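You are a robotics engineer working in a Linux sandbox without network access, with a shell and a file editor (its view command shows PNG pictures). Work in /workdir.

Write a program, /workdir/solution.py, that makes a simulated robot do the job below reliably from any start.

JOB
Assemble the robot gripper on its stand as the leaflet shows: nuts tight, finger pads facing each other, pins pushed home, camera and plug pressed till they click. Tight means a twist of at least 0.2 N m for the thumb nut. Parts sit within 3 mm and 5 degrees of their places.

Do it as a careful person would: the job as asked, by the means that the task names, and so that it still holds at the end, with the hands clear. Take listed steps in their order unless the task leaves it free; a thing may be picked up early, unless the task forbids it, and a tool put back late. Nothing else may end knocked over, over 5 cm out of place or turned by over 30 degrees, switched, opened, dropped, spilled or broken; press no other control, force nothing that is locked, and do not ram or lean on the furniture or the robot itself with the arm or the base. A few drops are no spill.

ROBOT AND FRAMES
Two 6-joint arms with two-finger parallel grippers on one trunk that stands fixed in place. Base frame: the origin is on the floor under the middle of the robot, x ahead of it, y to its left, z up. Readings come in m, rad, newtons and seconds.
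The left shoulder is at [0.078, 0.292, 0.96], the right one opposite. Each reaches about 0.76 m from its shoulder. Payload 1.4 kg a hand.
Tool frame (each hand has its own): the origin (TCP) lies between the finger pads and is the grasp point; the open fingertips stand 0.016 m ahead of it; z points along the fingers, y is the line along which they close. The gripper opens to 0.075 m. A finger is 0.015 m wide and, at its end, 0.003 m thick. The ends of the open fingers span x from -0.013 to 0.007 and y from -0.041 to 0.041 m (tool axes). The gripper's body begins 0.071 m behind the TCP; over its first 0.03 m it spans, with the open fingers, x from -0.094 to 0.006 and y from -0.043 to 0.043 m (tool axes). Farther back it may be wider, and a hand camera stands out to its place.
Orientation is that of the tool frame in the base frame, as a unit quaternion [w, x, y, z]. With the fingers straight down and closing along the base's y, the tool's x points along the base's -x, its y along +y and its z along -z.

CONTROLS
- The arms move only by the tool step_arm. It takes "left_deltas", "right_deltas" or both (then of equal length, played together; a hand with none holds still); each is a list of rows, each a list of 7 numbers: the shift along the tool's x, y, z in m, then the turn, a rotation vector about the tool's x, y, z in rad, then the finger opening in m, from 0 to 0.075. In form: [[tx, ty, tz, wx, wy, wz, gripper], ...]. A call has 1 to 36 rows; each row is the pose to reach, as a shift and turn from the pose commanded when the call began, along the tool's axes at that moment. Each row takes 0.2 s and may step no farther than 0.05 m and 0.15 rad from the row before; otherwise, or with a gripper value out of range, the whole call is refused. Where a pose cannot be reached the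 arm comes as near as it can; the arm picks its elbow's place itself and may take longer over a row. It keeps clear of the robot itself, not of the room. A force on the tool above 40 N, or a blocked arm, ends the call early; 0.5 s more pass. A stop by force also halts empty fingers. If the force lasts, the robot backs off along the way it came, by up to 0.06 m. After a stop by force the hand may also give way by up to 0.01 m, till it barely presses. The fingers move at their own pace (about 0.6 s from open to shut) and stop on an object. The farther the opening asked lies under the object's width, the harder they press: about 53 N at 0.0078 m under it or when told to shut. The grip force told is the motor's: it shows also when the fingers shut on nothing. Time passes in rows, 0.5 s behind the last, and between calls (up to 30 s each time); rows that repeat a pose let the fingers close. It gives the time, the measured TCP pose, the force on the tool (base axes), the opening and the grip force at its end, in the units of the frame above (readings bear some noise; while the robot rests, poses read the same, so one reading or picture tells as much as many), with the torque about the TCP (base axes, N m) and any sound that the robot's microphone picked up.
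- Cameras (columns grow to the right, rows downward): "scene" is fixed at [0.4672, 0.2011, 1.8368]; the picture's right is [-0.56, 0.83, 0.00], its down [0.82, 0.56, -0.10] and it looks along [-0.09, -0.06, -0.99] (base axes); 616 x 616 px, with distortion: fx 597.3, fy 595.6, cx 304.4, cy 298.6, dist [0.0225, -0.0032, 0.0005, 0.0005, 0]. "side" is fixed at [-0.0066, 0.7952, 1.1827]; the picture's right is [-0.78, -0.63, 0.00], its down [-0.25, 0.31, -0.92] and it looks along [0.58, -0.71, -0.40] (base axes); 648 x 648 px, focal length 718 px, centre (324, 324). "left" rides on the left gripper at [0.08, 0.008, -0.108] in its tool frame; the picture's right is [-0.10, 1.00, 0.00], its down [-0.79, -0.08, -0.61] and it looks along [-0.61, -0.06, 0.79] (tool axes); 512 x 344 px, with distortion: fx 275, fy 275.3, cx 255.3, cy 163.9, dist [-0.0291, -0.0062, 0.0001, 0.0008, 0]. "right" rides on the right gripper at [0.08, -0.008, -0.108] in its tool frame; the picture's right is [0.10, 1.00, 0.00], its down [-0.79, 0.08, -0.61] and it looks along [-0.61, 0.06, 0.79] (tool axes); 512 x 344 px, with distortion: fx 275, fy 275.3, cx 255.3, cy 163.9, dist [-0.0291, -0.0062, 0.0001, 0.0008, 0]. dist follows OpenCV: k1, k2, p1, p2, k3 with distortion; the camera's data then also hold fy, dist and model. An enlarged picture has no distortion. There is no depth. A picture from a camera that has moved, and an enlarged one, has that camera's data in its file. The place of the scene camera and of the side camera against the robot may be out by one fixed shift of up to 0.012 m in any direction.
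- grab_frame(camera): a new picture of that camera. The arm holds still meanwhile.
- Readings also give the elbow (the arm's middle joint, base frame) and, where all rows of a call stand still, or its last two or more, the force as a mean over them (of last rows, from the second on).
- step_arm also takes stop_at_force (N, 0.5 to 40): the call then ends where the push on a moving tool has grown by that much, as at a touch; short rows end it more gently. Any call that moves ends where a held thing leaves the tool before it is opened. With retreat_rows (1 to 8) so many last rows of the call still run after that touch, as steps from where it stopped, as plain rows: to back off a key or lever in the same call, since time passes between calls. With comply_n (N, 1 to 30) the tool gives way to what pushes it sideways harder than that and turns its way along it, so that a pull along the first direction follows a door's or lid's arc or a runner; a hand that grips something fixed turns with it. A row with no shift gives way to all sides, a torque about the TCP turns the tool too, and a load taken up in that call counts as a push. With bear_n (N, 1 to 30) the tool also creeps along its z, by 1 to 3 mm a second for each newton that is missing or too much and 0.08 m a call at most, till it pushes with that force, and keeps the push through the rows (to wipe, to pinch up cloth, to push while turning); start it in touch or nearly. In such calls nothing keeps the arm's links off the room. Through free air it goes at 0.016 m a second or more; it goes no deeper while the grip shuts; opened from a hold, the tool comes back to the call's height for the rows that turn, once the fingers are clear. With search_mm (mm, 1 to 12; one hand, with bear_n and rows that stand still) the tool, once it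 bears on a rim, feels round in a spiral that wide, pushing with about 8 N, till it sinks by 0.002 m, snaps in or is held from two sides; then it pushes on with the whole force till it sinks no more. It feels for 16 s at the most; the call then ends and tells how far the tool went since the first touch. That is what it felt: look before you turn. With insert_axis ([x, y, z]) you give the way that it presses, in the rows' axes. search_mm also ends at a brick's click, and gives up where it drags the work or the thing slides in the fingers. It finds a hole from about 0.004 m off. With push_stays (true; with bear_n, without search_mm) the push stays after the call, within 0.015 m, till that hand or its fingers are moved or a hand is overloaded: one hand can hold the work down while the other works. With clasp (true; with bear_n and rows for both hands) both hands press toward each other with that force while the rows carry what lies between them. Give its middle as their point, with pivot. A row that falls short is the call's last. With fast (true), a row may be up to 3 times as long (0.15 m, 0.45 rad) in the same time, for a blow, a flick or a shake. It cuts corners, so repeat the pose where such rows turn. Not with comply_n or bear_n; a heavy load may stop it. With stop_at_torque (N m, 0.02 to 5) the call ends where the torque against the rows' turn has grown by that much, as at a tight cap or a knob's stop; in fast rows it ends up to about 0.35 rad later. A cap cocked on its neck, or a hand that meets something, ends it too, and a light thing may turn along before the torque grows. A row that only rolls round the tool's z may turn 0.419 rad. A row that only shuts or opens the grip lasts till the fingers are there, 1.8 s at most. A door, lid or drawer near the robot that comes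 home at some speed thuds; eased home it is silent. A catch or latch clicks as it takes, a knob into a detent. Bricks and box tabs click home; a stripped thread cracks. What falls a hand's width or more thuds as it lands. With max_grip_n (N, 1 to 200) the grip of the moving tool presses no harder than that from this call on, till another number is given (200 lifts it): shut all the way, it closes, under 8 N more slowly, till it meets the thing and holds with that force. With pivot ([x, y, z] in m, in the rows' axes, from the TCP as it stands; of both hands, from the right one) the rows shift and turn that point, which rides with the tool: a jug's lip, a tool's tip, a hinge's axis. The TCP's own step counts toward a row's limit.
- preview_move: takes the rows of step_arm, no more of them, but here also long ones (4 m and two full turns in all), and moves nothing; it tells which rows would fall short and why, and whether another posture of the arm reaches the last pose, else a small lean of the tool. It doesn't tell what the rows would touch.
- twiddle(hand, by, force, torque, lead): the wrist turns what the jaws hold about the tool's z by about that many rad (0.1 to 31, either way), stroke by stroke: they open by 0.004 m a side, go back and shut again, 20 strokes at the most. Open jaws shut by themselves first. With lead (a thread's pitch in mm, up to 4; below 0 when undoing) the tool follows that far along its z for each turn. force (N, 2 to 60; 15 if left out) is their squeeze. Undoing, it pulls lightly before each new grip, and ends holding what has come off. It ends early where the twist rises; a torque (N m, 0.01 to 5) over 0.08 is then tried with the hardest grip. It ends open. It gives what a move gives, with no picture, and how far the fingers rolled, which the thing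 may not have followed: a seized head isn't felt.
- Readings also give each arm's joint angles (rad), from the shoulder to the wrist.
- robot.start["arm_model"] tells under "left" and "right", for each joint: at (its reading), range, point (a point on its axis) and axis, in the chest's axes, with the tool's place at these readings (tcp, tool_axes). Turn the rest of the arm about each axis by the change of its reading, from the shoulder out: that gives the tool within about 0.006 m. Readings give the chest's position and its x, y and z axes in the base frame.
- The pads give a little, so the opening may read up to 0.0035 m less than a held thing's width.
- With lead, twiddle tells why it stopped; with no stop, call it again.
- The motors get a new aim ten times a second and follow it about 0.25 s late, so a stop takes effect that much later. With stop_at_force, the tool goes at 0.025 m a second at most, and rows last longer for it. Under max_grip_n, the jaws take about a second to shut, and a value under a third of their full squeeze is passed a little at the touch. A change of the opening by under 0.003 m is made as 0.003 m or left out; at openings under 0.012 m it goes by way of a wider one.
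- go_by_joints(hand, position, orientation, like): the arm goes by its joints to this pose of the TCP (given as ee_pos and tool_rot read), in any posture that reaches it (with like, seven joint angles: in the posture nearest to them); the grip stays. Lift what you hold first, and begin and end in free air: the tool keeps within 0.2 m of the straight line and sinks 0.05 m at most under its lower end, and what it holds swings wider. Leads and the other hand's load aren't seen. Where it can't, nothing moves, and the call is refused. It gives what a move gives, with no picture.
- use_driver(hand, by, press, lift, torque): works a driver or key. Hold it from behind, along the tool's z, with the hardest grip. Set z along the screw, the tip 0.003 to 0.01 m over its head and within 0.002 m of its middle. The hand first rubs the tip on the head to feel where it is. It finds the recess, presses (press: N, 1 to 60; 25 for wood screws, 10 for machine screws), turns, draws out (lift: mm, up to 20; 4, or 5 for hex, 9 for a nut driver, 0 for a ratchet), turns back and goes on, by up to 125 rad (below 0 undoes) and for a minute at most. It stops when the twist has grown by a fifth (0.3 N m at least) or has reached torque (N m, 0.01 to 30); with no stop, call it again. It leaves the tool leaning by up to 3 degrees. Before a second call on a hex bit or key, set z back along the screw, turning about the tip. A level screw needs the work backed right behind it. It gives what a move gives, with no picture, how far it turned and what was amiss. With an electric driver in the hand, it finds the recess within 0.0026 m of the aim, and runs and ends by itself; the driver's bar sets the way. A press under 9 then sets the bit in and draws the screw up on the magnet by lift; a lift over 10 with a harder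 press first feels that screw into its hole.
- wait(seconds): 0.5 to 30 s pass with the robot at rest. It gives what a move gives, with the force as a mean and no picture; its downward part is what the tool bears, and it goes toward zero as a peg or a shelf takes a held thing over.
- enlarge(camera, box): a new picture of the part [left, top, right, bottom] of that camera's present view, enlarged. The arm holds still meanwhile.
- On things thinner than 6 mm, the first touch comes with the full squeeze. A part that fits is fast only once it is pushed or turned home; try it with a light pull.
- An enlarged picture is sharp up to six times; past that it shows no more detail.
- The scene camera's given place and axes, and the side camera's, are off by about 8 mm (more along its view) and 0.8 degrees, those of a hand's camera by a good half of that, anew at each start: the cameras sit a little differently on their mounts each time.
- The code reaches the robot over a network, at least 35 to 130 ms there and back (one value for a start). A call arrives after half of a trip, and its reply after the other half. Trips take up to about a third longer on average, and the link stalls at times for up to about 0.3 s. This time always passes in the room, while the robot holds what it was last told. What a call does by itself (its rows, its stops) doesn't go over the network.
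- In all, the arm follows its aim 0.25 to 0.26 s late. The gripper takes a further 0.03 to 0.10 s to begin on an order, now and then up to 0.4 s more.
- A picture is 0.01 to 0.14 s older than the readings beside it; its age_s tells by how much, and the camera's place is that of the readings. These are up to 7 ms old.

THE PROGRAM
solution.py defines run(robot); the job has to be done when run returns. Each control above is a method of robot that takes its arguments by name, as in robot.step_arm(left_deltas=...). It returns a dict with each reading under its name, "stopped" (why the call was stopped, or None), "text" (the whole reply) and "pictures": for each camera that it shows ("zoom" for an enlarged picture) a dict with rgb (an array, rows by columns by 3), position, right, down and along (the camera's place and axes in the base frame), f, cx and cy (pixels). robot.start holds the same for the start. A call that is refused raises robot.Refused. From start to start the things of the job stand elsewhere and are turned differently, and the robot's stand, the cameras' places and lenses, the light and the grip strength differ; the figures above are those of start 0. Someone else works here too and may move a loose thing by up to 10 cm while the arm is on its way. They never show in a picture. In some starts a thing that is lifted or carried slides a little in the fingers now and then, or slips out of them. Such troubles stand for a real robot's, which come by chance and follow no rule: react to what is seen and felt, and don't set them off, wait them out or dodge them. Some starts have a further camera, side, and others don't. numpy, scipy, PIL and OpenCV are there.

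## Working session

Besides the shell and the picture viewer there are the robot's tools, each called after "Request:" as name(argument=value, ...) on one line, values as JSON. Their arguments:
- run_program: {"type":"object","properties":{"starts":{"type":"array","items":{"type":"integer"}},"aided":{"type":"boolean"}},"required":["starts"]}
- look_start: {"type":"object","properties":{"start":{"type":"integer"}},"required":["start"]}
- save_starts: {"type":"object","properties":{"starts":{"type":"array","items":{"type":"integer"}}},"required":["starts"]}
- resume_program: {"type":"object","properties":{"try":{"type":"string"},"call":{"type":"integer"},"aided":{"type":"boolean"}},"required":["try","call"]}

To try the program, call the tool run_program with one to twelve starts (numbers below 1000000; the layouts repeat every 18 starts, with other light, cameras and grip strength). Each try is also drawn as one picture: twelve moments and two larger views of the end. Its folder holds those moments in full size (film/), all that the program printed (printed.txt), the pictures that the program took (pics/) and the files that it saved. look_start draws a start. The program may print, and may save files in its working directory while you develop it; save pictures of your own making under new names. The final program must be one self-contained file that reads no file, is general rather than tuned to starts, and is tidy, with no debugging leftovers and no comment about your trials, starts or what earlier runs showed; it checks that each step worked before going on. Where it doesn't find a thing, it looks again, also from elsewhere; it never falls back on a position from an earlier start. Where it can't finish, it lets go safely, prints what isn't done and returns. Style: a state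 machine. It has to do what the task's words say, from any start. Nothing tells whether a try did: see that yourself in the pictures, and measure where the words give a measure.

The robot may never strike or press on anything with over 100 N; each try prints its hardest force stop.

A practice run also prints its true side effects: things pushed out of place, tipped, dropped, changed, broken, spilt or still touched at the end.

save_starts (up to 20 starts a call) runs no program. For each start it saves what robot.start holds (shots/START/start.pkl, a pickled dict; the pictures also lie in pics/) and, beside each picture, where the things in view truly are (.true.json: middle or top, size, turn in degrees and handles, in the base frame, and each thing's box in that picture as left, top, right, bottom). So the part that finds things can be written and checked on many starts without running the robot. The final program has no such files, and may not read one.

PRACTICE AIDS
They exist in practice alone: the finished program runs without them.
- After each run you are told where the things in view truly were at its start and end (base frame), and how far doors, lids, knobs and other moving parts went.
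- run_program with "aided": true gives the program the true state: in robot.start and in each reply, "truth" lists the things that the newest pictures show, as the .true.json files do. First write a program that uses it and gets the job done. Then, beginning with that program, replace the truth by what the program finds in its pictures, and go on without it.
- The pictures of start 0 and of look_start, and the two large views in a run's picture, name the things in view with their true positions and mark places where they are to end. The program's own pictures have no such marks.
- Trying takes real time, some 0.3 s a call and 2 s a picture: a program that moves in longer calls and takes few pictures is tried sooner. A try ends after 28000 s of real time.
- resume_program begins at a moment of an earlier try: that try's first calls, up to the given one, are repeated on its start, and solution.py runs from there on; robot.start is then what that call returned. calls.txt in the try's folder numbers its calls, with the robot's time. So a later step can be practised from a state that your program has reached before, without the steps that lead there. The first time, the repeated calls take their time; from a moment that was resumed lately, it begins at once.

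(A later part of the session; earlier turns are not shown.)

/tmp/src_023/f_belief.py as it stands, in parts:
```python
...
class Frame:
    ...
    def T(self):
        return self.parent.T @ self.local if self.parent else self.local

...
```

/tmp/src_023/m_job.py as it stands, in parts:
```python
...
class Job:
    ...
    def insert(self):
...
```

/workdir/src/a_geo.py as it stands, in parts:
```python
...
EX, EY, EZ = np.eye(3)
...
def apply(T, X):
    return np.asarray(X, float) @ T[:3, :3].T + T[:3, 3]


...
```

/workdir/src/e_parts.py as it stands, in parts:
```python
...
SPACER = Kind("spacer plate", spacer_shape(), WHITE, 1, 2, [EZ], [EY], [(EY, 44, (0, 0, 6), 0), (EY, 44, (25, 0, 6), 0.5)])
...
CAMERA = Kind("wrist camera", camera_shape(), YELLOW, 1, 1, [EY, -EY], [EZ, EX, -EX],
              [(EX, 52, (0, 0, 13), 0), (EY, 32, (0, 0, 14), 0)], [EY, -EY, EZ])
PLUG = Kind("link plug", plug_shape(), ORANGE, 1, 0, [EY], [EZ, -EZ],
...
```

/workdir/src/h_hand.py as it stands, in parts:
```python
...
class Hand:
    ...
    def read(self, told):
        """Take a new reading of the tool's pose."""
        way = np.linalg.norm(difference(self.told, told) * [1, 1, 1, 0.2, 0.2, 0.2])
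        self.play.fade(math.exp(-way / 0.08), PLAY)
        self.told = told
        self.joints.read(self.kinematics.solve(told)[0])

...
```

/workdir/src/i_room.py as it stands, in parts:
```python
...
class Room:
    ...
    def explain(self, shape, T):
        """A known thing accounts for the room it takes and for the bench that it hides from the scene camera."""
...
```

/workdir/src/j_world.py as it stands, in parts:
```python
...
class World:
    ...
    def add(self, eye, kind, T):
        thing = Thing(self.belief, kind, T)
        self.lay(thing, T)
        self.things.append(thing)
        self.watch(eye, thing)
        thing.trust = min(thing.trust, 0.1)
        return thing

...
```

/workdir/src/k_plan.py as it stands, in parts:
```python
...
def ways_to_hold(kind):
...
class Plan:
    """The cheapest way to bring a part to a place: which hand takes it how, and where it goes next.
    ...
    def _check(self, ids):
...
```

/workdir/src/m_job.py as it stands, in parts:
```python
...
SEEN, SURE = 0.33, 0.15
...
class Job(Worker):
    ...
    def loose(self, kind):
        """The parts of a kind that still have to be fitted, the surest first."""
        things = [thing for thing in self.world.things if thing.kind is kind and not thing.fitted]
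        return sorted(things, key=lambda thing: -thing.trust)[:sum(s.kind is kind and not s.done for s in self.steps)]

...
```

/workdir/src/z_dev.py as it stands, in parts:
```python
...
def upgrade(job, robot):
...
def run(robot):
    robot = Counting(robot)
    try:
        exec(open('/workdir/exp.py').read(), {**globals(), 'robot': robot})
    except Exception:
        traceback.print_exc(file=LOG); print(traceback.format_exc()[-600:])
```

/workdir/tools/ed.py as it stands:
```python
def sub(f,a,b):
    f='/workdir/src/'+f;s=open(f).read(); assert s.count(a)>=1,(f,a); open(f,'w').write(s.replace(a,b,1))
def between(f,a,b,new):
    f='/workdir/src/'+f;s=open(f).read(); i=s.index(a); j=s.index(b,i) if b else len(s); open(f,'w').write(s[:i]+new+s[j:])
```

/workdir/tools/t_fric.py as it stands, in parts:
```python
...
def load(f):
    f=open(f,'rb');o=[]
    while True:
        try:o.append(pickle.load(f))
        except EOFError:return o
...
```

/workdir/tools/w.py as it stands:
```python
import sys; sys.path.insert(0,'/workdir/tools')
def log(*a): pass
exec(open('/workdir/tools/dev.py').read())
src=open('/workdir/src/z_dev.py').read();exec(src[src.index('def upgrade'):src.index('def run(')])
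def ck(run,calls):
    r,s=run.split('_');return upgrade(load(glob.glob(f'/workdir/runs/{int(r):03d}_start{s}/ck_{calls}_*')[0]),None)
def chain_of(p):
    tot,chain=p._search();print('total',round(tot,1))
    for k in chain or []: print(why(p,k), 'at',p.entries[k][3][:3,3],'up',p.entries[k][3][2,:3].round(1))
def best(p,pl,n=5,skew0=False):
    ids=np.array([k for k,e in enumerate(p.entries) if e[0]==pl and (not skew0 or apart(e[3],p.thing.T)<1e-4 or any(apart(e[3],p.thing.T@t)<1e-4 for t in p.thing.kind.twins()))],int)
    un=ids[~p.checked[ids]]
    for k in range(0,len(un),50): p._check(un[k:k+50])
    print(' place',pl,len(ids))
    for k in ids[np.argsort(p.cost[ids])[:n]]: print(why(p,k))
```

View /workdir/v/a.png

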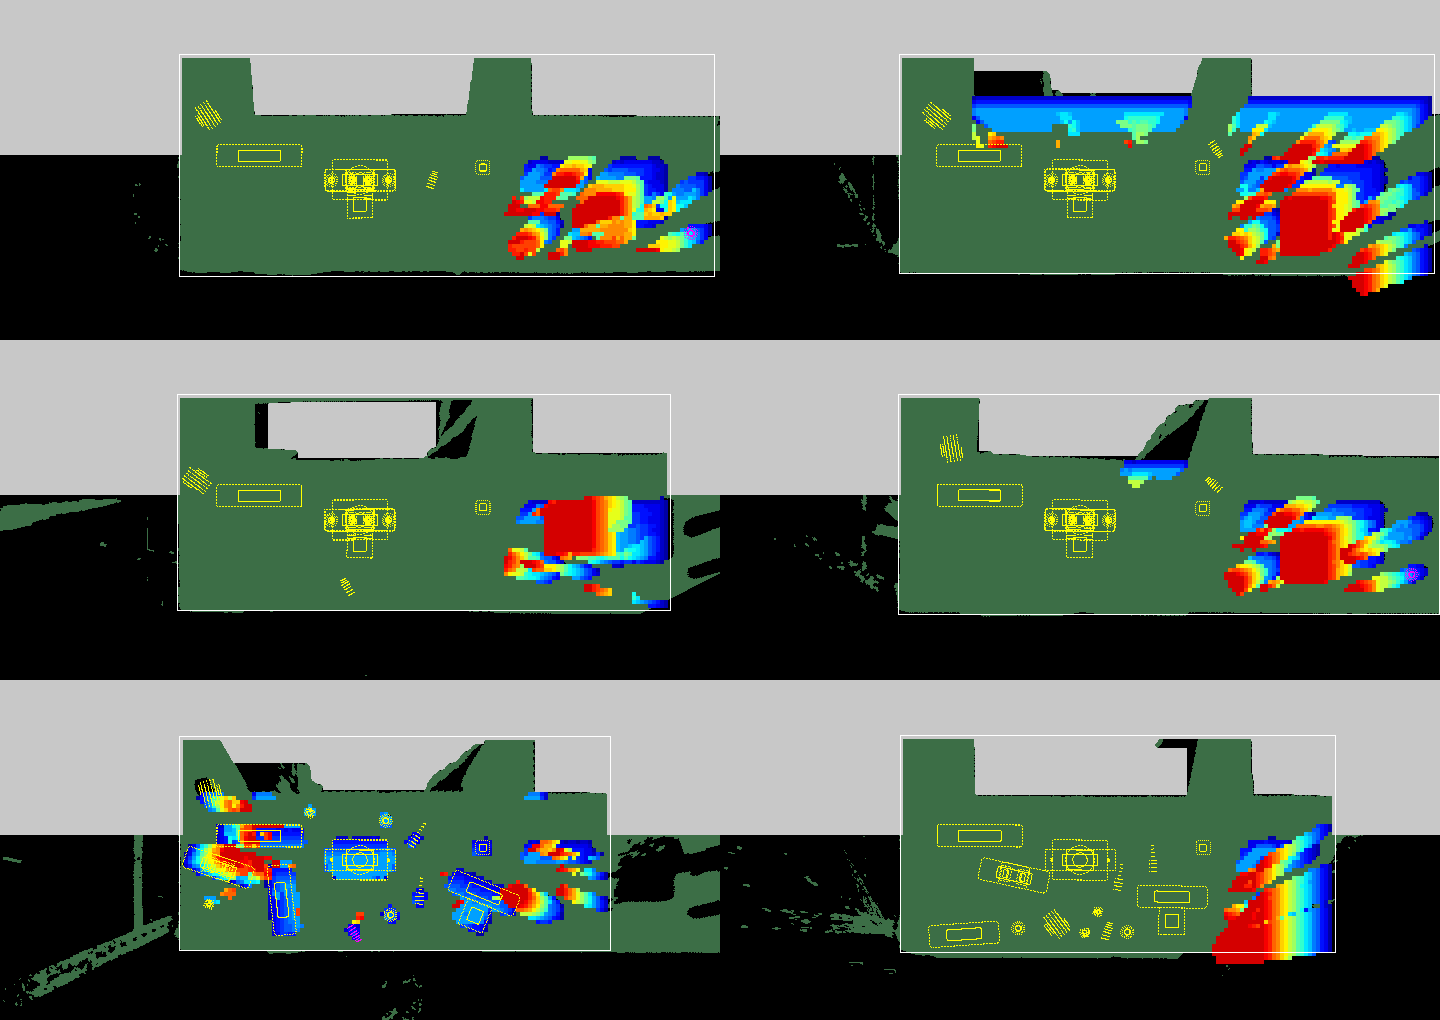

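View /workdir/v/b.png

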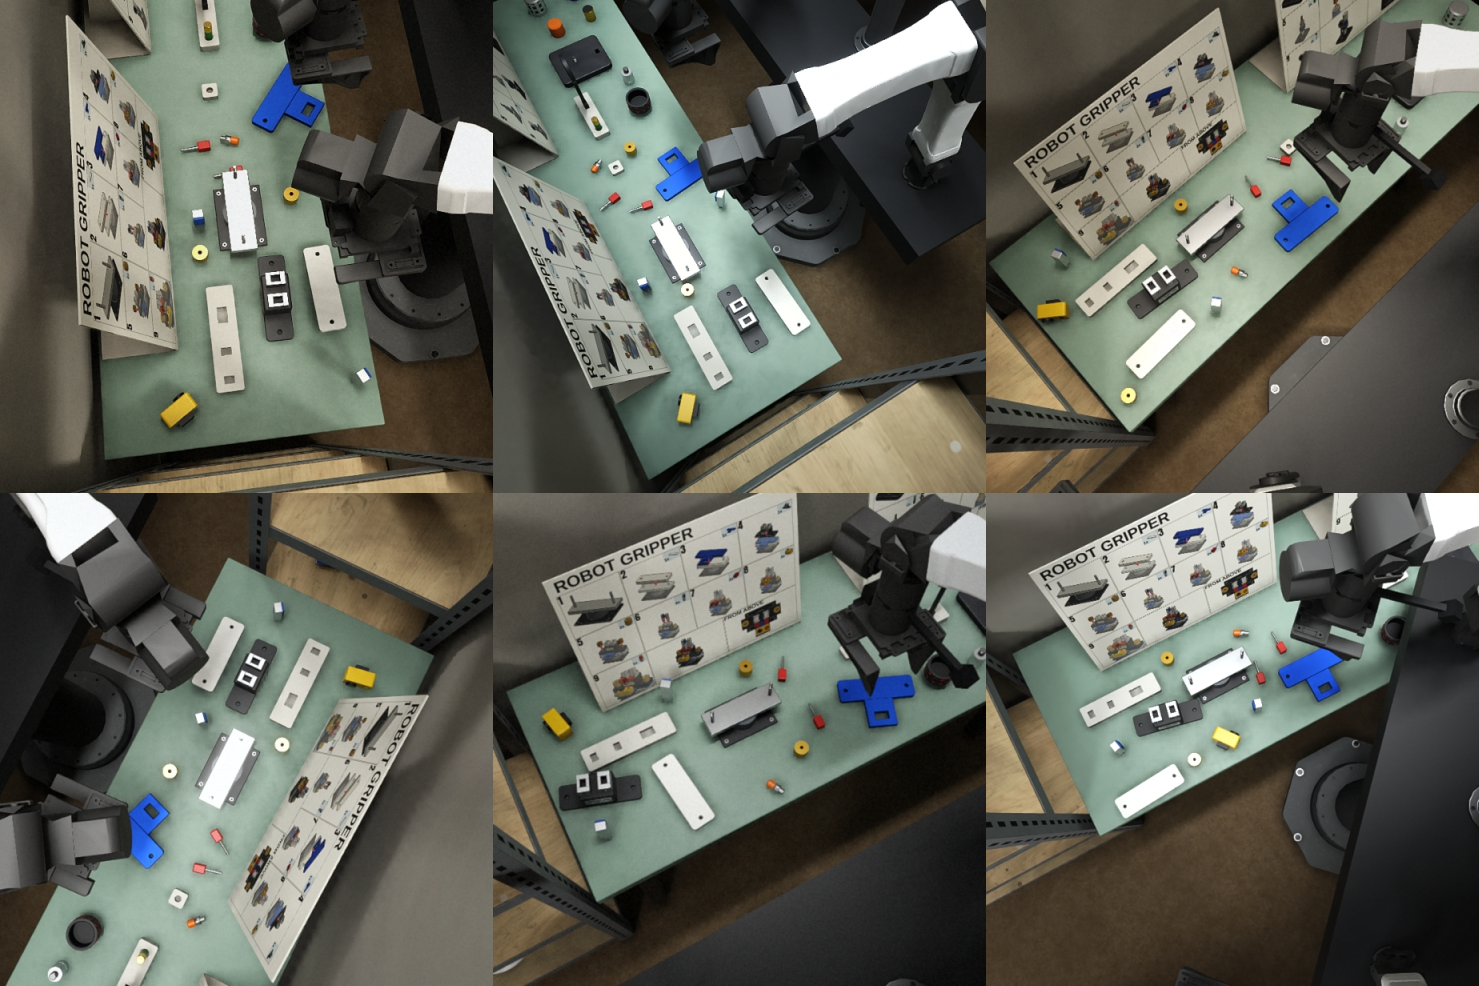

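```bash
cd /workdir; export OMP_NUM_THREADS=1; cat >> tools/w.py <<'EOF'
def last(run,k=-2):
    r,s=run.split('_')
    fs=sorted(glob.glob(f'/workdir/runs/{int(r):03d}_start{s}/ck_*'),key=lambda f:int(f.split('ck_')[1].split('_')[0]))
    job=upgrade(load(fs[k]),None);w=job.world
    [w.room.explain(t.shape,t.T) for t in w.things if t.trust>SURE]
    return job,w
EOF
cat > /tmp/a.py <<'EOF'
exec(open('/workdir/tools/w.py').read())
for s in (46,47,49,50):
    job,w=last(f'38_{s}')
    t=job.loose(CAMERA)[0];p=Plan(w,t,job.steps[10]);print(s,p.total,t.T[:3,0],t.T[:3,2]);best(p,0,4)
job,w=last('38_53');t=job.loose(SPACER)[0];p=Plan(w,t,job.steps[1]);print(p.total);best(p,0,4);best(p,1,3)
EOF
python3 /tmp/a.py; python3 - <<'EOF'
import json,glob
seen=set()
for n in range(18):
    for f in glob.glob(f'/workdir/shots/{n}/pics/*.true.json'):
        for t in json.load(open(f))['things']:
            if t['name'] in('leaflet','water bottle') or t['centre'][2]>0.83 or t['centre'][2]<0.7:
                k=(n,t['name'],tuple(t['centre']))
                if k not in seen and n in (0,10,13,15,17): print(k,t['size'],t['yaw'],t['tilt'],t['foot_top_z'])
                seen.add(k)
EOF
```

```text
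46 inf [0.844 0.536 0.004] [ 0.536 -0.844 -0.004]
 place 0 137
   pl0 left cost 1032.2 g 0.0 z [ 0.35 -0.54 -0.77] room 0.28 hard -97.1 room pile 148.0 top 4.8
   pl0 left cost 1032.2 g 0.0 z [ 0.35 -0.54 -0.77] room 0.28 hard -97.1 room pile 148.0 top 2.4
   pl0 left cost 1032.3 g 0.0 z [ 0.27 -0.42 -0.87] room 0.17 hard -84.0 room pile 148.0 top 4.6
   pl0 left cost 1032.3 g 0.0 z [ 0.41 -0.64 -0.65] room 0.27 hard -106.0 room pile 148.0 top 2.6
47 inf [0.651 0.759 0.002] [ 0.759 -0.651 -0.002]
 place 0 28
   pl0 left cost 21.7 g 0.7 z [ 0.76 -0.01 -0.64] room 0.34 hard 2.4 room pile 17.5 top 7.3
   pl0 left cost 21.9 g 0.3 z [ 0.76 -0.01 -0.64] room 0.33 hard 1.4 room pile 16.8 top 6.0
   pl0 left cost 21.9 g 1.1 z [ 0.76 -0.01 -0.64] room 0.34 hard 2.4 room pile 18.0 top 8.3
   pl0 left cost 26.6 g 0.0 z [ 0.76 -0.01 -0.64] room 0.32 hard 0.2 room pile 15.9 top 4.1
49 inf [-0.592 -0.806 -0.011] [-0.806  0.592  0.003]
 place 0 353
   pl0 left cost 1032.1 g 0.0 z [ 0.28 -0.19 -0.94] room 0.36 hard -49.5 room pile 148.0 top 4.6
   pl0 left cost 1032.1 g 0.0 z [ 0.14 -0.09 -0.99] room 0.21 hard -34.7 room pile 148.0 top 5.1
   pl0 left cost 1032.1 g 0.0 z [ 0.14 -0.09 -0.99] room 0.21 hard -34.7 room pile 148.0 top 2.1
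   pl0 left cost 1032.1 g 0.0 z [ 0.41 -0.29 -0.87] room 0.47 hard -61.8 room pile 148.0 top 4.4
50 inf [0.99  0.142 0.007] [ 0.142 -0.99  -0.002]
 place 0 96
   pl0 left cost 1035.5 g 0.0 z [ 0.21 -0.45 -0.87] room 0.18 hard -62.0 room pile 148.0 top 4.5
   pl0 left cost 1035.5 g 0.0 z [ 0.21 -0.45 -0.87] room 0.18 hard -62.0 room pile 148.0 top 1.9
   pl0 left cost 1035.5 g 0.0 z [ 0.32 -0.7  -0.64] room 0.22 hard -67.8 room pile 148.0 top 4.0
   pl0 left cost 1035.5 g 0.0 z [ 0.32 -0.7  -0.64] room 0.22 hard -67.8 room pile 148.0 top 2.1
inf
 place 0 280
   pl0 left cost 0.7 g 1.1 z [ 0.12  0.13 -0.98] room 0.23 hard 21.7 thumb nut pile 148.0 top 1.4
   pl0 left cost 0.7 g 1.1 z [ 0.12  0.13 -0.98] room 0.23 hard 21.7 thumb nut pile 148.0 top 1.4
   pl0 left cost 0.7 g 1.1 z [ 0.01 -0.   -1.  ] room 0.18 hard 32.9 room pile 148.0 top 2.2
   pl0 left cost 0.7 g 1.1 z [ 0.01 -0.   -1.  ] room 0.18 hard 32.9 room pile 148.0 top 2.2
 place 1 125
   pl1 right cost 0.7 g 0.0 z [ 0.12  0.13 -0.98] room 0.28 hard 3.6 stand pile 148.0 top 34.0
   pl1 right cost 0.7 g 0.0 z [ 0.12  0.13 -0.98] room 0.28 hard 3.6 stand pile 148.0 top 34.0
   pl1 right cost 0.7 g 0.0 z [ 0.12  0.13 -0.98] room 0.28 hard 3.6 stand pile 148.0 top 37.0
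(10, 'leaflet', (0.669, 0.01, 0.867)) [0.42, 0.121, 0.295] -90.0 0 [0.72, 1.015]
(13, 'water bottle', (0.48, 0.65, 0.95)) [0.066, 0.064, 0.205] -90.0 0 [0.848, 1.053]
(15, 'water bottle', (0.48, 0.55, 0.95)) [0.066, 0.064, 0.205] -90.0 0 [0.848, 1.053]
(17, 'leaflet', (0.621, -0.254, 0.867)) [0.42, 0.121, 0.295] -135.0 0 [0.72, 1.015]
```

```bash
cd /workdir; export OMP_NUM_THREADS=1; python3 - <<'EOF'
import sys;sys.path.insert(0,'tools')
from ed import *
sub('e_parts.py',"[(EX, 52, (0, 0, 13), 0), (EY, 32, (0, 0, 14), 0)]","[(EX, 52, (0, 0, 13), 0), (EY, 32, (0, 0, 14), 0), (EZ, 40, (-7, 0, 11), 3)]")
EOF
cat > /tmp/a.py <<'EOF'
exec(open('/workdir/tools/w.py').read())
print(len(ways_to_hold(CAMERA)),sum(abs(r[1]-0.04)<1e-4 for r in ways_to_hold(CAMERA)))
for s in (46,47,49,50,51):
    job,w=last(f'38_{s}',-2 if s!=51 else 20)
    t=job.loose(CAMERA)[0];t0=time.time();p=Plan(w,t,job.steps[10]);print(s,p.total,time.time()-t0);chain_of(p)
    if p.total==np.inf: best(p,0,2)
job,w=last('38_53');t=job.loose(SPACER)[0];p=Plan(w,t,job.steps[1]);print(p.total)
spots={}
for k,pl in enumerate(p.places[2:],2):
    key=tuple(apply(pl.poses[0],SPACER.middle)[:2].round(3));ids=np.array([i for i,e in enumerate(p.entries) if e[0]==k],int)
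    un=ids[~p.checked[ids]]
    for j in range(0,len(un),50): p._check(un[j:j+50])
    spots.setdefault(key,[]).append([int(min([p.cost[i] for i in ids if p.entries[i][1]==h],default=9999)) for h in (0,1)])
for k,v in spots.items(): print(k,v)
EOF
python3 /tmp/a.py
```

```text
1080 360
46 13.759300980515043 1.764206886291504
total 13.8
   pl0 left cost 1.8 g 3.0 z [ 0.65  0.41 -0.64] room 0.38 hard 8.0 room pile 148.0 top 3.3 at [0.608 0.306 0.736] up [ 0.  1. -0.]
   pl84 left cost 3.8 g 3.0 z [ 0.38 -0.66 -0.64] room 0.31 hard 19.1 room pile 148.0 top 3.8 at [0.404 0.165 0.736] up [0. 1. 0.]
   pl84 left cost 2.3 g 0.0 z [ 0.66  0.38 -0.64] room 0.25 hard 32.7 camera bracket pile 148.0 top 3.8 at [0.404 0.165 0.736] up [0. 1. 0.]
   pl109 left cost 2.4 g 0.0 z [-0.32 -0.56 -0.77] room 0.37 hard 9.8 room pile 148.0 top 1.3 at [0.395 0.16  0.729] up [0. 0. 1.]
   pl109 right cost 2.3 g 0.3 z [ 0.25  0.43 -0.87] room 0.24 hard 48.4 gripper body pile 148.0 top 13.1 at [0.395 0.16  0.729] up [0. 0. 1.]
   pl1 right cost 1.2 g 0.3 z [ 0.5  -0.   -0.87] room 0.44 hard 5.6 padded finger pile 148.0 top 68.0 at [ 0.427 -0.008  0.784] up [-0. -0.  1.]
47 22.59048953289038 1.9902939796447754
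total 22.6
   pl0 left cost 10.2 g 3.0 z [ 0.48  0.43 -0.77] room 0.10 hard 16.0 room pile -4.3 top 4.7 at [0.672 0.449 0.736] up [ 0.  1. -0.]
   pl47 left cost 3.7 g 3.0 z [-0.   -0.64 -0.77] room 0.38 hard 42.1 camera bracket pile 101.9 top 4.8 at [ 0.421 -0.005  0.736] up [0. 1. 0.]
   pl47 left cost 2.3 g 0.0 z [ 0.77 -0.   -0.64] room 0.27 hard 37.5 camera bracket pile 82.0 top 3.8 at [ 0.421 -0.005  0.736] up [0. 1. 0.]
   pl140 left cost 2.4 g 0.0 z [ 0.    0.64 -0.77] room 0.32 hard 12.9 camera bracket pile 139.5 top 1.3 at [0.41  0.31  0.729] up [0. 0. 1.]
   pl140 left cost 2.4 g 0.0 z [-0.   -0.5  -0.87] room 0.15 hard 36.2 room pile 133.6 top 10.5 at [0.41  0.31  0.729] up [0. 0. 1.]
   pl1 left cost 1.6 g 0.0 z [ 0.5  -0.   -0.87] room 0.55 hard 4.1 camera bracket pile 68.6 top 65.6 at [0.496 0.153 0.784] up [-0. -0.  1.]
49 14.29830519510512 2.363727331161499
total 14.3
   pl0 left cost 2.2 g 3.3 z [ 0.46  0.62 -0.63] room 0.30 hard 6.3 room pile 148.0 top 4.3 at [0.571 0.38  0.736] up [-0.  1.  0.]
   pl189 left cost 3.9 g 3.3 z [ 0.66  0.38 -0.64] room 0.28 hard 44.0 camera bracket pile 148.0 top 5.8 at [0.415 0.211 0.736] up [0. 1. 0.]
   pl189 left cost 2.3 g 0.0 z [ 0.38 -0.66 -0.64] room 0.27 hard 36.8 room pile 148.0 top 3.8 at [0.415 0.211 0.736] up [0. 1. 0.]
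   pl181 left cost 2.4 g 0.0 z [-0.32 -0.56 -0.77] room 0.39 hard 18.6 room pile 148.0 top 1.3 at [0.35  0.22  0.729] up [0. 0. 1.]
   pl181 left cost 2.1 g 0.0 z [ 0.25  0.43 -0.87] room 0.40 hard 61.3 link plug pile 148.0 top 10.5 at [0.35  0.22  0.729] up [0. 0. 1.]
   pl1 left cost 1.4 g 0.0 z [ 0.5  -0.   -0.86] room 0.50 hard 4.1 camera bracket pile 148.0 top 65.6 at [0.427 0.061 0.784] up [0. 0. 1.]
50 13.313552716835439 1.3834331035614014
total 13.3
   pl0 left cost 1.6 g 3.0 z [ 0.5   0.07 -0.86] room 0.38 hard 10.2 room pile 148.0 top 4.3 at [0.608 0.325 0.736] up [ 0.  1. -0.]
   pl48 left cost 3.6 g 3.0 z [ 0.25 -0.43 -0.87] room 0.38 hard 38.7 gripper body pile 61.0 top 4.6 at [ 0.389 -0.105  0.736] up [0. 1. 0.]
   pl48 right cost 2.3 g 0.0 z [ 0.66  0.38 -0.64] room 0.37 hard 16.4 holder pile 24.3 top 3.8 at [ 0.389 -0.105  0.736] up [0. 1. 0.]
   pl63 right cost 2.4 g 0.0 z [ 0.32 -0.56 -0.77] room 0.34 hard 24.1 camera bracket pile 107.0 top 1.3 at [ 0.38  -0.11   0.729] up [0. 0. 1.]
   pl63 right cost 2.1 g 0.0 z [-0.25  0.43 -0.87] room 0.27 hard 102.8 holder pile 15.6 top 10.5 at [ 0.38  -0.11   0.729] up [0. 0. 1.]
   pl1 right cost 1.3 g 0.0 z [ 0.5  -0.01 -0.87] room 0.38 hard 4.1 camera bracket pile 98.2 top 65.6 at [0.405 0.061 0.784] up [ 0. -0.  1.]
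51 13.47201810797927 1.6312892436981201
total 13.5
   pl0 left cost 1.7 g 3.0 z [ 0.63  0.15 -0.76] room 0.48 hard 10.0 room pile 24.0 top 4.9 at [0.627 0.239 0.736] up [-0.  1.  0.]
   pl9 left cost 3.7 g 3.0 z [ 0.56  0.32 -0.77] room 0.31 hard 12.7 camera bracket pile 148.0 top 4.8 at [0.355 0.106 0.736] up [0. 1. 0.]
   pl9 left cost 2.3 g 0.0 z [ 0.38 -0.66 -0.64] room 0.26 hard 24.2 room pile 148.0 top 3.8 at [0.355 0.106 0.736] up [0. 1. 0.]
   pl36 left cost 2.4 g 0.0 z [-0.56 -0.32 -0.77] room 0.24 hard 31.7 tray pile 71.8 top 1.3 at [0.35  0.115 0.729] up [0. 0. 1.]
   pl36 left cost 2.1 g 0.0 z [ 0.43  0.25 -0.87] room 0.41 hard 26.2 room pile 148.0 top 10.5 at [0.35  0.115 0.729] up [0. 0. 1.]
   pl1 left cost 1.3 g 0.0 z [ 0.5  -0.   -0.87] room 0.37 hard 4.1 camera bracket pile 148.0 top 65.6 at [ 0.428 -0.046  0.784] up [-0.  0.  1.]
inf
(np.float64(0.38), np.float64(-0.41)) [[9999, 43], [9999, 1035], [9999, 1034], [9999, 4], [9999, 3], [9999, 6]]
(np.float64(0.41), np.float64(-0.32)) [[9999, 1049], [9999, 1034], [9999, 2], [9999, 1034], [9999, 1034], [9999, 1034]]
(np.float64(0.2), np.float64(-0.245)) [[9999, 2061], [9999, 1065], [9999, 1055], [9999, 2059], [9999, 2049], [9999, 2056]]
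(np.float64(0.425), np.float64(-0.455)) [[9999, 3066], [9999, 2066], [9999, 2066], [9999, 3066], [9999, 3066], [9999, 2041]]
(np.float64(0.455), np.float64(-0.275)) [[9999, 1035], [9999, 2], [9999, 2], [9999, 1035], [9999, 1035], [9999, 1035]]
(np.float64(0.245), np.float64(-0.305)) [[9999, 1055], [9999, 1060], [9999, 1049], [9999, 2092], [9999, 29], [9999, 1049]]
(np.float64(0.545), np.float64(0.115)) [[1002, 9999], [5, 9999], [4, 9999], [1002, 9999], [1002, 9999], [1002, 9999]]
(np.float64(0.365), np.float64(-0.275)) [[9999, 1034], [9999, 1034], [9999, 1034], [9999, 1034], [9999, 1034], [9999, 1034]]
```

```bash
cd /workdir; cat tools/lg.sh; W=170 tools/lg.sh 38_48 869 1030 'PLAN|at |MISHAP|STATE|mv' | tail -42
```

```text
#!/bin/bash
# lg.sh RUN_start t0 t1 [regex] : log lines
d=/workdir/runs/$(printf %03d $((10#${1%%_*})))_start${1##*_}
awk -F'[][|]' -v t=$2 -v e=$3 '/^\[/ && $3>=t && $3<=e' $d/log.txt | grep -E "${4:-.}" | sed -E 's/  */ /g; s/\[ /[/g; s/ \]/]/g; s/^\[([0-9]*)\|([0-9]*)\]/\1|\2/; s/ sup / /; s/ like / /; s/ shown / /; s/ M \[[^]]*\]//' | cut -c1-${W:-140}
664|963 mv r 1 [-0.3 6. 7.4 -1.3 -0.1 0.1 35.] F [-2.4, -2.8, 0.2] o 35.0 1.1 
664|963 at back [-0.8 -2.3 -1.8 -0.5 0.3 26.]
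665|968 mv r 11 [-9.6 3. -5.5 44.5 1.6 52.5 0.] {'stop_at_torque': np.float64(0.3)} F [3.6, -1.6, 0.4] o 24.8 53.1 
665|968 at stroke 69 False [-1. -3.3 -1.3 -0.7 -0.5 -42.6]
666|971 mv r 11 [4.8 -9. 9. -44. -1.6 -52.3 35.] F [-4.6, -5.0, 0.7] o 35.0 1.2 
667|972 mv r 1 [-5.4 8.7 9.2 -1.6 -1. 0.7 35.] F [4.4, -1.7, -1.4] o 35.0 1.9 
668|973 mv r 1 [-9. -4.6 -6.9 1. -0.6 -1.5 35.] F [6.0, 0.3, -1.8] o 35.0 2.0 
669|974 mv r 1 [0.8 -2.9 -5.3 0.6 0.4 0.2 35.] F [7.1, 1.1, -1.1] o 35.0 1.8 
669|974 at back [-1.5 -1.5 -2.6 -0.2 0.3 26.1]
670|977 mv r 11 [-6.7 7.2 2.9 43.3 1.9 52.3 0.] {'stop_at_torque': np.float64(0.3)} F [2.5, -3.2, 1.4] o 24.8 52.7 
670|977 at stroke 69 False [-2.4 -2.8 -3.2 -1.1 -0.6 -42.5]
671|980 mv r 11 [3.4 -9.6 7.5 -43.8 -1.6 -51.8 35.] F [-6.2, -7.1, 1.0] o 35.0 1.6 
672|981 mv r 1 [-3.8 3.2 10.1 -1. -0.5 -0.9 35.] F [-2.2, -2.9, -1.1] o 35.0 2.4 
673|982 mv r 1 [1.2 -4.3 -10.7 1.3 0.4 0.2 35.] F [8.0, 2.8, -1.8] o 35.0 1.6 
674|983 mv r 1 [2.6 0.3 -3.6 0.1 0.4 0.6 35.] F [5.5, 1.2, -2.1] o 35.0 1.7 
675|983 mv r 1 [2.1 -1.4 -3.4 0.4 0.4 0.3 35.] F [5.2, 2.2, -1.7] o 35.0 1.8 
675|983 MISHAP something holds the hand back
675|983 STATE recover
675|983 STATE release
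676|986 mv r 3 [-11.5 6.3 18.8 -1.8 -1.9 -1.7 75.] F [-2.22, -2.74, -0.43] o 74.9 0.1 
677|993 mv r 5 [-7.3 13. -27.5 -3.3 -1.7 1.9 75.] F [-1.4, -0.5, -0.2] o 74.9 0.0 
677|993 STATE check
680|997 seat [0. 0. 4.9 0. 0. 0.] 2.5
681|1002 mv r 19 [-58. 28.9 -25.3 64.3 9. 82.6 75.] F [-1.5, -2.9, -2.3] o 74.9 0.2 
685|1004 seat [0.3 0. 5.1 -0.2 0.1 -0.] 0.329583960957362
685|1004 STATE regrip
685|1006 PLAN regrip right 5.2 [0.164 0.622 -0.765]
686|1008 mv r 11 [-35.6 -46.7 68.9 -39.9 -14.7 -63.5 66.] F [0.7, 0.1, 1.2] o 66.1 0.1 
693|1013 mv r 1 [3.2 -0.1 3.4 0.5 1. 0.5 66.] F [3.7, 2.2, -0.4] o 66.1 0.0 
695|1014 mv r 4 [-1. 4.8 31.8 -0.2 -0.4 -0.1 66.] F [-2.3, -1.3, 1.5] o 66.1 0.1 
697|1015 mv r 1 [-2.1 1. 3.4 -0.3 -0.4 -0.2 66.] F [-3.8, -1.4, 0.1] o 66.1 0.0 
698|1016 mv r 1 [2.4 -1.8 -1.1 0.2 0.5 -0.1 66.] F [3.7, 2.1, -0.4] o 66.1 0.0 
700|1018 mv r 3 [-0. 0.1 0. -0. -0. 0.1 0.] F [0.52, -0.14, 0.77] o 24.5 53.0 
700|1018 STATE screw
700|1018 at range -40 26
701|1021 mv r 6 [2.2 11.2 -0.7 25.2 2.3 31.7 0.] F [-0.2, -1.1, 3.0] o 24.5 53.2 
702|1023 mv r 11 [-4.8 -8.1 11.3 -41.7 -3. -51.9 35.] F [-7.3, -2.3, -0.6] o 34.7 0.8 
703|1024 mv r 1 [6.1 11.3 5. -2.2 0.9 2. 35.] F [5.8, 2.7, 0.8] o 34.7 0.4 
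703|1024 at back [0.7 0.6 -0.5 -0.2 0. 26.]
704|1027 mv r 11 [-14.6 4.2 -6.9 42.6 0.5 50.8 0.] {'stop_at_torque': np.float64(0.3)} F [-3.4, -3.9, 2.0] o 24.8 53.2 
704|1027 at stroke 66 False [0.5 -2.1 -1.9 -0.5 -0.8 -40.2]
705|1030 mv r 11 [8.1 -8.4 11.9 -42.5 -0.8 -50.9 35.] F [-7.6, -3.2, 0.0] o 35.0 1.3 
```

```bash
cd /workdir; cat tools/mv.py; python3 tools/mv.py 38_48 655 676; W=170 tools/lg.sh 38_48 869 950 'PLAN|at (back|stroke|range)' | head -12
```

```text
import sys,pickle,numpy as np
np.set_printoptions(precision=3,suppress=True,linewidth=200)
r,s=sys.argv[1].split('_');a,b=map(int,sys.argv[2:4])
f=open(f'/workdir/runs/{int(r):03d}_start{s}/moves.pkl','rb')
while True:
    try: m=pickle.load(f)
    except EOFError: break
    if a<=m['call']<=b: print(m['call'],m['hand'][0],'q',m['q'],'aim-q',((m['aims'][-1]-m['q'])*1e3).round().astype(int),'sag',(m['sag']*1e3).round().astype(int))
655 r q [ 0.452  1.04   0.905  0.825  0.93  -1.275] aim-q [ 14  32 -25  74 -40   3] sag [  9  11 -11  53 -22   6]
656 r q [ 0.465  1.066  0.884  0.848  0.914 -1.277] aim-q [ 17  20 -16  58 -39   4] sag [ 16  25 -22  60 -36   5]
657 r q [ 0.611  0.74   1.55   0.05   1.602 -0.009] aim-q [ 16  -2   8  23 -22   1] sag [ 16  20 -18  58 -36   6]
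658 r q [ 0.459  1.045  0.902  0.816  0.92  -1.273] aim-q [ 14  37 -29  88 -44   1] sag [ 16  20 -18  58 -36   6]
659 r q [ 0.464  1.081  0.868  0.859  0.902 -1.28 ] aim-q [ 15  10  -3  47 -31   5] sag [ 17  30 -26  60 -41   4]
660 r q [ 0.463  1.075  0.875  0.852  0.903 -1.282] aim-q [ 11  -9   6  42 -19  15] sag [ 15  19 -16  54 -35   5]
661 r q [ 0.464  1.066  0.89   0.841  0.907 -1.275] aim-q [  9  -8  -1  49 -19  10] sag [ 14  11  -8  50 -30   8]
662 r q [ 0.611  0.735  1.567  0.023  1.606 -0.011] aim-q [ 14 -11   4  42 -17   5] sag [ 13   6  -6  51 -27   8]
663 r q [ 0.457  1.044  0.895  0.822  0.92  -1.272] aim-q [ 14  24 -10  74 -36   1] sag [ 13   6  -6  51 -27   8]
664 r q [ 0.463  1.058  0.897  0.845  0.907 -1.277] aim-q [ 18  21 -11  61 -28   3] sag [ 16  17  -7  60 -32   4]
665 r q [ 0.613  0.729  1.567  0.034  1.607 -0.015] aim-q [ 15   5   3  38 -21   7] sag [ 16  16  -7  59 -29   5]
666 r q [ 0.452  1.051  0.89   0.835  0.936 -1.283] aim-q [ 22  27  -5  69 -54   9] sag [ 16  16  -7  59 -29   5]
667 r q [ 0.461  1.071  0.894  0.844  0.927 -1.27 ] aim-q [ 28  11   2  61 -65   9] sag [ 24  20  -2  60 -50  12]
668 r q [ 0.465  1.064  0.9    0.836  0.913 -1.276] aim-q [ 25  -3  -4  62 -56   7] sag [ 25  13  -2  59 -55   9]
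669 r q [ 0.464  1.061  0.895  0.841  0.908 -1.279] aim-q [ 19  -4  -7  64 -44  12] sag [ 24   9  -4  60 -54  10]
670 r q [ 0.612  0.74   1.554  0.041  1.601 -0.015] aim-q [ 22 -14  20  31 -37  12] sag [ 23   7  -4  60 -51  11]
671 r q [ 0.451  1.038  0.906  0.827  0.932 -1.267] aim-q [ 30  31 -17  77 -72   0] sag [ 23   7  -4  60 -51  11]
672 r q [ 0.479  1.077  0.872  0.847  0.908 -1.277] aim-q [ 18   8   7  57 -57   1] sag [ 32  24 -14  60 -60   2]
673 r q [ 0.476  1.065  0.892  0.832  0.903 -1.279] aim-q [  7  -2   2  64 -42   7] sag [ 25  15  -5  58 -57   3]
674 r q [ 0.473  1.066  0.89   0.837  0.896 -1.284] aim-q [  4  -8   6  67 -30  15] sag [ 19  11  -3  60 -53   4]
675 r q [ 0.473  1.061  0.9    0.827  0.898 -1.278] aim-q [ -1  -7  -2  77 -25  12] sag [ 14   6  -1  60 -45   7]
676 r q [ 0.488  1.068  0.906  0.877  0.859 -1.269] aim-q [ 15  10 -18  14 -17  -4] sag [ 32  24 -14  60 -60   2]
600|869 PLAN thumb nut right 3.2 True take [0.582 0.267 -0.768] leave [0.167 0.621 -0.766] [0.536 -0.007 0.792]
644|920 at range -43 26
647|926 at back [-0.4 -0.1 -0.5 -0.4 -0.2 26.1]
648|929 at stroke 69 False [-0.1 -0.8 -0.4 -1.4 -0.9 -43.3]
650|932 at back [3.2 -0.3 -3.9 -0.6 -0.4 25.4]
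651|935 at stroke 68 False [2.6 -6.1 -3.7 -1.9 -1.5 -43.]
653|938 at back [2.6 -1.7 -2.9 -0.8 -0.7 25.7]
654|942 at stroke 68 False [1.5 -5.8 -3.3 -1.4 -0.9 -42.8]
656|945 at back [-0.8 -0.8 -3.4 -0.3 -0.1 26.]
657|950 at stroke 69 False [-1.7 -3.1 -3.4 -1.4 -0.7 -42.8]
```

```bash
cd /workdir; python3 tools/mv.py 38_48 636 654; cat tools/nut.py | head -30;  W=170 tools/lg.sh 38_48 900 932 'at |mv|fit' | tail -22
```

```text
636 r q [ 0.495  0.818  1.328  0.347  1.094 -0.736] aim-q [ -3 -16   1  -6  -8  -3] sag [ -1  -4 -15   5  -6  -2]
637 r q [ 0.493  0.815  1.335  0.35   1.093 -0.737] aim-q [ -1 -16  -1 -13   0   1] sag [ -1  -6 -10   2  -6  -1]
640 r q [ 0.498  0.808  1.352  0.334  1.099 -0.733] aim-q [  0   4 -22   5  -4  -4] sag [ 0 -7 -8 -3 -5  0]
641 r q [ 0.493  0.81   1.339  0.342  1.09  -0.733] aim-q [  0   4 -13  -2  -4  -6] sag [ -1  -5 -12  -1  -6  -1]
642 r q [ 0.497  0.819  1.343  0.33   1.099 -0.736] aim-q [  1   3  -3 -13  -3  -4] sag [  0  -4 -11  -3  -4  -2]
643 r q [ 0.494  0.832  1.342  0.325  1.102 -0.74 ] aim-q [-1 11 10 19  2  6] sag [  0  -4 -11  -3  -4  -2]
644 r q [ 0.498  0.828  1.345  0.319  1.102 -0.736] aim-q [ 0 -8  4 -8 -9  2] sag [  0  -4 -11  -3  -4  -2]
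645 r q [ 0.609  0.725  1.565  0.033  1.615 -0.019] aim-q [ 2  1  7 -2  7  5] sag [  0  -4 -11  -3  -4  -2]
646 r q [ 0.46   1.023  0.919  0.793  0.912 -1.275] aim-q [ -2  34 -40  53  -4  -5] sag [  0  -4 -11  -3  -4  -2]
647 r q [ 0.462  1.069  0.864  0.869  0.916 -1.281] aim-q [ -4  19 -12  29   2   0] sag [  0  27 -37  50  -1  -2]
648 r q [ 0.607  0.739  1.535  0.069  1.605 -0.007] aim-q [  4  -2  18 -15  10  -6] sag [ -1  20 -24  38  -1   0]
649 r q [ 0.455  1.049  0.89   0.835  0.92  -1.283] aim-q [  2  31 -23  51 -10   4] sag [ -1  20 -24  38  -1   0]
650 r q [ 0.458  1.061  0.892  0.849  0.919 -1.273] aim-q [ 12  24 -16  47 -14   8] sag [  4  24 -20  48  -6   7]
651 r q [ 0.608  0.733  1.555  0.069  1.602 -0.01 ] aim-q [10  6  2 -7  6  3] sag [  6  21 -20  46  -8   6]
652 r q [ 0.458  1.061  0.888  0.829  0.926 -1.276] aim-q [  6  21 -18  64 -22   4] sag [  6  21 -20  46  -8   6]
653 r q [ 0.461  1.063  0.884  0.861  0.923 -1.275] aim-q [ 11  -1  -2  46 -30   3] sag [  8  14 -15  60 -18   6]
654 r q [ 0.609  0.727  1.571  0.044  1.601 -0.012] aim-q [11  1 -5 24 -7  5] sag [  9  11 -11  53 -22   6]
import sys,re
r,s=sys.argv[1].split('_');t0,t1=map(int,sys.argv[2:4])
num=lambda x:[float(v) for v in re.findall(r'-?\d+\.?\d*',x)]
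back=''
for l in open(f'/workdir/runs/{int(r):03d}_start{s}/log.txt'):
    m=re.match(r'\[(\d+)\|(\d+)\] (.*)',l)
    if not m or not t0<=int(m[2])<=t1: continue
    b=m[3]
    if ' mv ' in b: F=num(b.split(' F ')[1].split(']')[0]);M=num(b.split(' M ')[1].split(']')[0]);row=re.search(r'in row (\d+)',b);o=b.split('] o ')[1].split()[0]
    if b.startswith('at range'): print(m[2],'range',[round(v) for v in num(b)])
    if b.startswith('at back'): back=f"{num(b)[:3]} F{F} Mz{M[2]}"
    if b.startswith('at stroke'): v=num(b);print(m[2],back,'->',int(v[0]),'STOP'+row[1] if row else '',v[1:4],'F',F,'M',M,o)
635|908 mv r 1 [1.6 -6.2 -1.6 0.6 -0.3 -0.3 0.] F [0.8, 0.3, -1.1] o 24.8 52.7 
636|909 mv r 1 [-3.2 -0.5 -4.5 0.4 -0.3 -0.2 0.] F [1.5, 1.1, -1.2] o 24.8 53.1 
637|911 mv r 1 [0.7 0.4 -0. 0.2 0.2 0.1 0.] F [2.5, 0.6, -0.8] o 24.8 53.7 
638|911 fit#336 right nut9 0.48 0.65 134 sur 0 z3.7 d [0. -0. 0. -0. 0. -0.] sd 0.5 0.8
639|912 fit#337 right stand0 0.24 0.80 370 sur 1 z2.0 d [-0.1 0.1 0.1 0. -0. 0.] sd 0.5 0.1
640|914 mv r 2 [3. 3.1 5. -0.5 0.4 -0. 0.] F [-0.6, -0.2, -0.8] o 24.8 52.9 
641|915 mv r 1 [0.2 -1.8 -0.9 -0.1 -0.3 0.1 0.] F [-0.2, 0.2, -0.4] o 24.8 53.5 
642|917 mv r 4 [4.5 2.5 5.8 0.2 0.3 -0.3 0.] F [4.0, 2.0, -0.9] o 24.8 52.5 
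643|918 mv r 1 [19.5 8.1 4.7 -1.4 2.5 2. 0.] F [4.6, 2.2, 1.7] o 24.8 53.5 
643|918 at peck [0. 0.] [0.162 0.448] [1.4 1.3 5.8 0. -0.5 -0.]
644|919 mv r 2 [-18.9 -6. -5.7 1.3 -2.7 -1.7 0.] F [5.2, 1.6, 0.5] o 24.8 53.5 
644|919 at ease [-0.1 1.2 7.1 0.1 -0.3 -0.1]
644|920 at range -43 26
645|922 mv r 6 [3.6 9.2 -0.2 27.3 2.6 33.9 0.] F [2.5, 2.0, 1.4] o 24.8 53.1 
646|924 mv r 11 [-5. -9. 11.7 -43.4 -3.3 -54.2 35.] F [1.3, 1.2, -0.4] o 34.7 0.1 
647|926 mv r 1 [10.1 10.2 5.9 -2.3 1.3 2. 35.] F [-8.9, -2.6, 0.9] o 34.7 0.6 
647|926 at back [-0.4 -0.1 -0.5 -0.4 -0.2 26.1]
648|929 mv r 11 [-17. 4.4 -6.1 44.1 0.8 53.3 0.] {'stop_at_torque': np.float64(0.3)} F [-0.4, -1.7, 3.9] o 24.8 53.2 
648|929 at stroke 69 False [-0.1 -0.8 -0.4 -1.4 -0.9 -43.3]
649|932 mv r 11 [8.8 -9.4 12.1 -44.2 -1.2 -53.1 35.] F [-7.8, -3.3, -2.7] o 35.0 0.6 
650|932 mv r 1 [-1.7 9.1 7.5 -1.6 -0. 1. 35.] F [3.9, -0.5, 1.1] o 35.0 0.1 
650|932 at back [3.2 -0.3 -3.9 -0.6 -0.4 25.4]
```

```bash
cd /workdir; cat > /tmp/b.py <<'EOF'
import pickle,numpy as np,glob
np.set_printoptions(precision=3,suppress=True,linewidth=200)
def moves(d):
    f=open(d+'/moves.pkl','rb')
    while True:
        try: yield pickle.load(f)
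        except EOFError: return
for d in sorted(glob.glob('/workdir/runs/038_*')):
    L=list(moves(d));prev=None;k=0
    for i,m in enumerate(L):
        if 0.033<m['o']<0.037 and len(m['aims'])>6 and L[i-1]['o']<0.027 and L[i-1]['o']>0.022:
            first=prev is None or m['call']-prev>15
            prev=m['call']
            if first or k<1:
                k=0 if first else k+1
                print(d[-2:],m['call'],m['hand'][0],'q',m['q'][1:5].round(2),'step',((m['aims'][-1]-m['aims'][-2])*1e3).round().astype(int),'res',((m['aims'][-1]-m['q']-m['sag'])*1e3).round().astype(int),'sag',(m['sag']*1e3).round().astype(int))
EOF
python3 /tmp/b.py | cut -c1-170 | grep -v "^48 [7-9]"; grep -n "^ *646\b" runs/038_start48/calls.txt | cut -c1-200;  sed -n 644,648p runs/038_start48/calls.txt | cut -c1-200
```

```text
44 430 l q [0.62 1.65 0.72 1.41] step [  4 -35  60 -46   6 127] res [ -2  -1   8 -12   7   3] sag [ 2 -5 -5  5 -7  0]
44 432 l q [0.63 1.66 0.71 1.41] step [  4 -35  60 -46   6 127] res [ 2 -7 -2  2  4  1] sag [-2  1  0 -4 -3  0]
44 567 l q [1.03 0.85 1.14 1.56] step [ -7  28 -54  25   1 127] res [ 1  6 12 -1  2  4] sag [-3 -5 -5  2  3 -2]
44 569 l q [1.02 0.89 1.12 1.57] step [ -7  29 -54  25   1 127] res [ -3  18 -22  18  -7   3] sag [ 0 -6 10 -2  4  0]
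44 695 l q [1.04 0.87 1.11 1.57] step [ -6  27 -52  25  -1 120] res [-1  7 -1  6 -2  7] sag [ 0 -1 -1 -1 -1 -2]
46 417 l q [0.67 1.57 0.44 1.33] step [ 11 -19  38 -56  59 138] res [1 0 2 5 5 5] sag [ -2   5 -21   2  -2   0]
46 419 l q [0.68 1.57 0.45 1.33] step [ 11 -19  37 -55  58 136] res [ 2 -8  5 -4  4  1] sag [ -3  12 -22  10   0   3]
46 625 r q [1.03 0.89 1.25 1.06] step [   0   67 -128  135    1 -148] res [ 2 15 -2  7  6 -1] sag [ -2  -1 -18   7  -3   1]
46 627 r q [1.03 0.9  1.25 1.07] step [   0   68 -129  136    1 -149] res [ -3  10 -12   4  -2  -5] sag [  2   7 -17  11   5   3]
47 413 l q [ 0.56  2.03 -0.26  1.45] step [ 32 -10  25 -37 117 106] res [ 2 -1  2 14 11  1] sag [  4 -11   2 -15  -1   2]
47 416 l q [ 0.56  2.03 -0.25  1.46] step [ 32 -10  25 -37 118 107] res [-3 -4  1  0 -6  0] sag [ 4 -4  3 -1  8  1]
47 660 r q [1.12 0.9  0.43 0.97] step [ -18   63 -137  139  -95 -125] res [-5 14  3 15 -2 -4] sag [  3  -5  -8 -12   3   2]
47 663 r q [1.12 0.92 0.43 0.97] step [ -17   62 -136  138  -94 -124] res [ -1  11 -12  13  -3  -4] sag [-2  3 -4  1  2  1]
48 646 r q [1.02 0.92 0.79 0.91] step [  -7   90 -180  193  -38 -169] res [ -2  38 -29  55   0  -3] sag [  0  -4 -11  -3  -4  -2]
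48 649 r q [1.05 0.89 0.84 0.92] step [  -7   90 -181  193  -38 -170] res [ 3 12  0 13 -9  4] sag [ -1  20 -24  38  -1   0]
48 1050 r q [1.06 0.87 0.81 0.91] step [  -6   88 -177  186  -35 -160] res [-3 13  9 34 -6 -3] sag [ 1  1 -3  2  2  2]
48 1061 r q [1.05 0.92 0.81 0.92] step [  -6   87 -176  185  -34 -159] res [  6  30 -35  34 -16  -3] sag [ 0  4  3 35 -2  4]
48 1147 l q [0.66 1.71 0.09 1.45] step [ 22 -11  25 -35  94 119] res [  1 -13  17   3  13   5] sag [  0  -1  -7 -14  -8   2]
48 1150 l q [0.65 1.72 0.1  1.45] step [ 22 -11  25 -36  95 119] res [ 4 -9 11 -9  3  3] sag [-2 -5  2 -5  0  1]
49 448 l q [0.58 1.74 0.33 1.27] step [ 11 -20  39 -60  55 128] res [2 2 0 3 7 4] sag [ -1 -10   0  -2  -4  -1]
49 450 l q [0.6  1.73 0.35 1.26] step [ 11 -20  39 -60  55 128] res [  6 -11  12 -15  10   7] sag [ 0 -1 -3  4 -1  0]
49 647 r q [1.07 0.88 1.07 0.9 ] step [  -5   90 -178  188  -25 -160] res [-2  7  8  7  3  2] sag [-3 -5 -7 -8 -3 -7]
49 650 r q [1.07 0.89 1.07 0.91] step [  -5   96 -192  203  -27 -174] res [ 0  8  1  3 -1  1] sag [-4 -1 -8  5  3 -6]
50 413 l q [0.58 1.73 0.36 1.25] step [ 10 -21  41 -64  52 129] res [-1 -1  4  0  1 -3] sag [ 2 -6 -3 -4 -3  4]
50 415 l q [0.59 1.73 0.35 1.25] step [ 10 -21  41 -64  52 129] res [ 4 -8  2  4  8  6] sag [-2  0 -2 -1 -6 -2]
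50 585 r q [1.07 0.86 1.13 0.83] step [  -3  104 -203  212  -15 -175] res [-1  9 11  5 -2  0] sag [  0  -4 -15  -6  -6   4]
50 588 r q [1.06 0.89 1.13 0.83] step [  -3  104 -202  212  -15 -175] res [ -4  15 -19  12  -4  -7] sag [ 1 -5 -3 -4 -4  7]
51 499 r q [0.94 1.06 1.22 1.08] step [   4   56 -102  119   14 -149] res [ 1  8  9 -1  7  1] sag [-6 -6  0 -7 -7  3]
51 501 r q [0.93 1.09 1.19 1.08] step [   4   57 -103  120   14 -150] res [  4  17 -21  21   5  -8] sag [ -7  -6  12 -12  -3   7]
51 670 l q [0.7  1.52 0.36 1.37] step [ 11 -15  30 -43  61 122] res [ 2  1  6 -3  8  3] sag [ -3 -10  -2  -7  -7   3]
51 673 l q [0.71 1.52 0.37 1.38] step [ 11 -15  30 -43  60 121] res [  0 -10  10 -11   0   4] sag [-2 -2 -2 -4  0  3]
63 555 r q [0.53 1.82 0.51 1.08] step [  -8   27  -49   83  -36 -139] res [ -1  14  -3  12 -11 -14] sag [ 1 -3 -7 -5 -3  0]
63 557 r q [0.54 1.82 0.52 1.07] step [  -7   27  -49   82  -36 -137] res [ 1  4  0 -1 -6  3] sag [  2   5  -7   3 -11 -11]
63 685 r q [0.94 1.06 0.82 1.31] step [  -3   14  -28   39  -35 -120] res [ 0 19 -5 15  0 -1] sag [-2 -7 -5 -3 -2 -3]
63 688 r q [0.95 1.07 0.83 1.32] step [  -3   14  -29   39  -35 -120] res [-2  6 -6  5 -7 -6] sag [ 1  4 -5  7  2 -1]
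70 410 r q [1.06 0.89 1.13 0.83] step [  -3  102 -197  209  -13 -176] res [-1  7  6  4  3  2] sag [-2 -2 -6 -5 -9 -1]
70 412 r q [1.07 0.89 1.14 0.83] step [  -3  102 -197  209  -13 -176] res [ 1  3  4 -4 -2 -2] sag [-2 -2  3 -4 -2  3]
70 530 l q [0.77 1.51 0.14 1.48] step [ 20  -7  14 -18  93 112] res [ 0 -1  6  7  5  5] sag [ -3  -5  -9 -12  -7   0]
70 533 l q [0.77 1.52 0.15 1.48] step [ 20  -6  14 -18  93 112] res [ 1 -5 -1  2  2 -1] sag [-4  2 -6 -1 -3  2]
646:646 517.6 s step_arm
644 512.9 s step_arm
645 514.8 s step_arm
646 517.6 s step_arm
647 518.6 s step_arm
648 521.5 s step_arm
```

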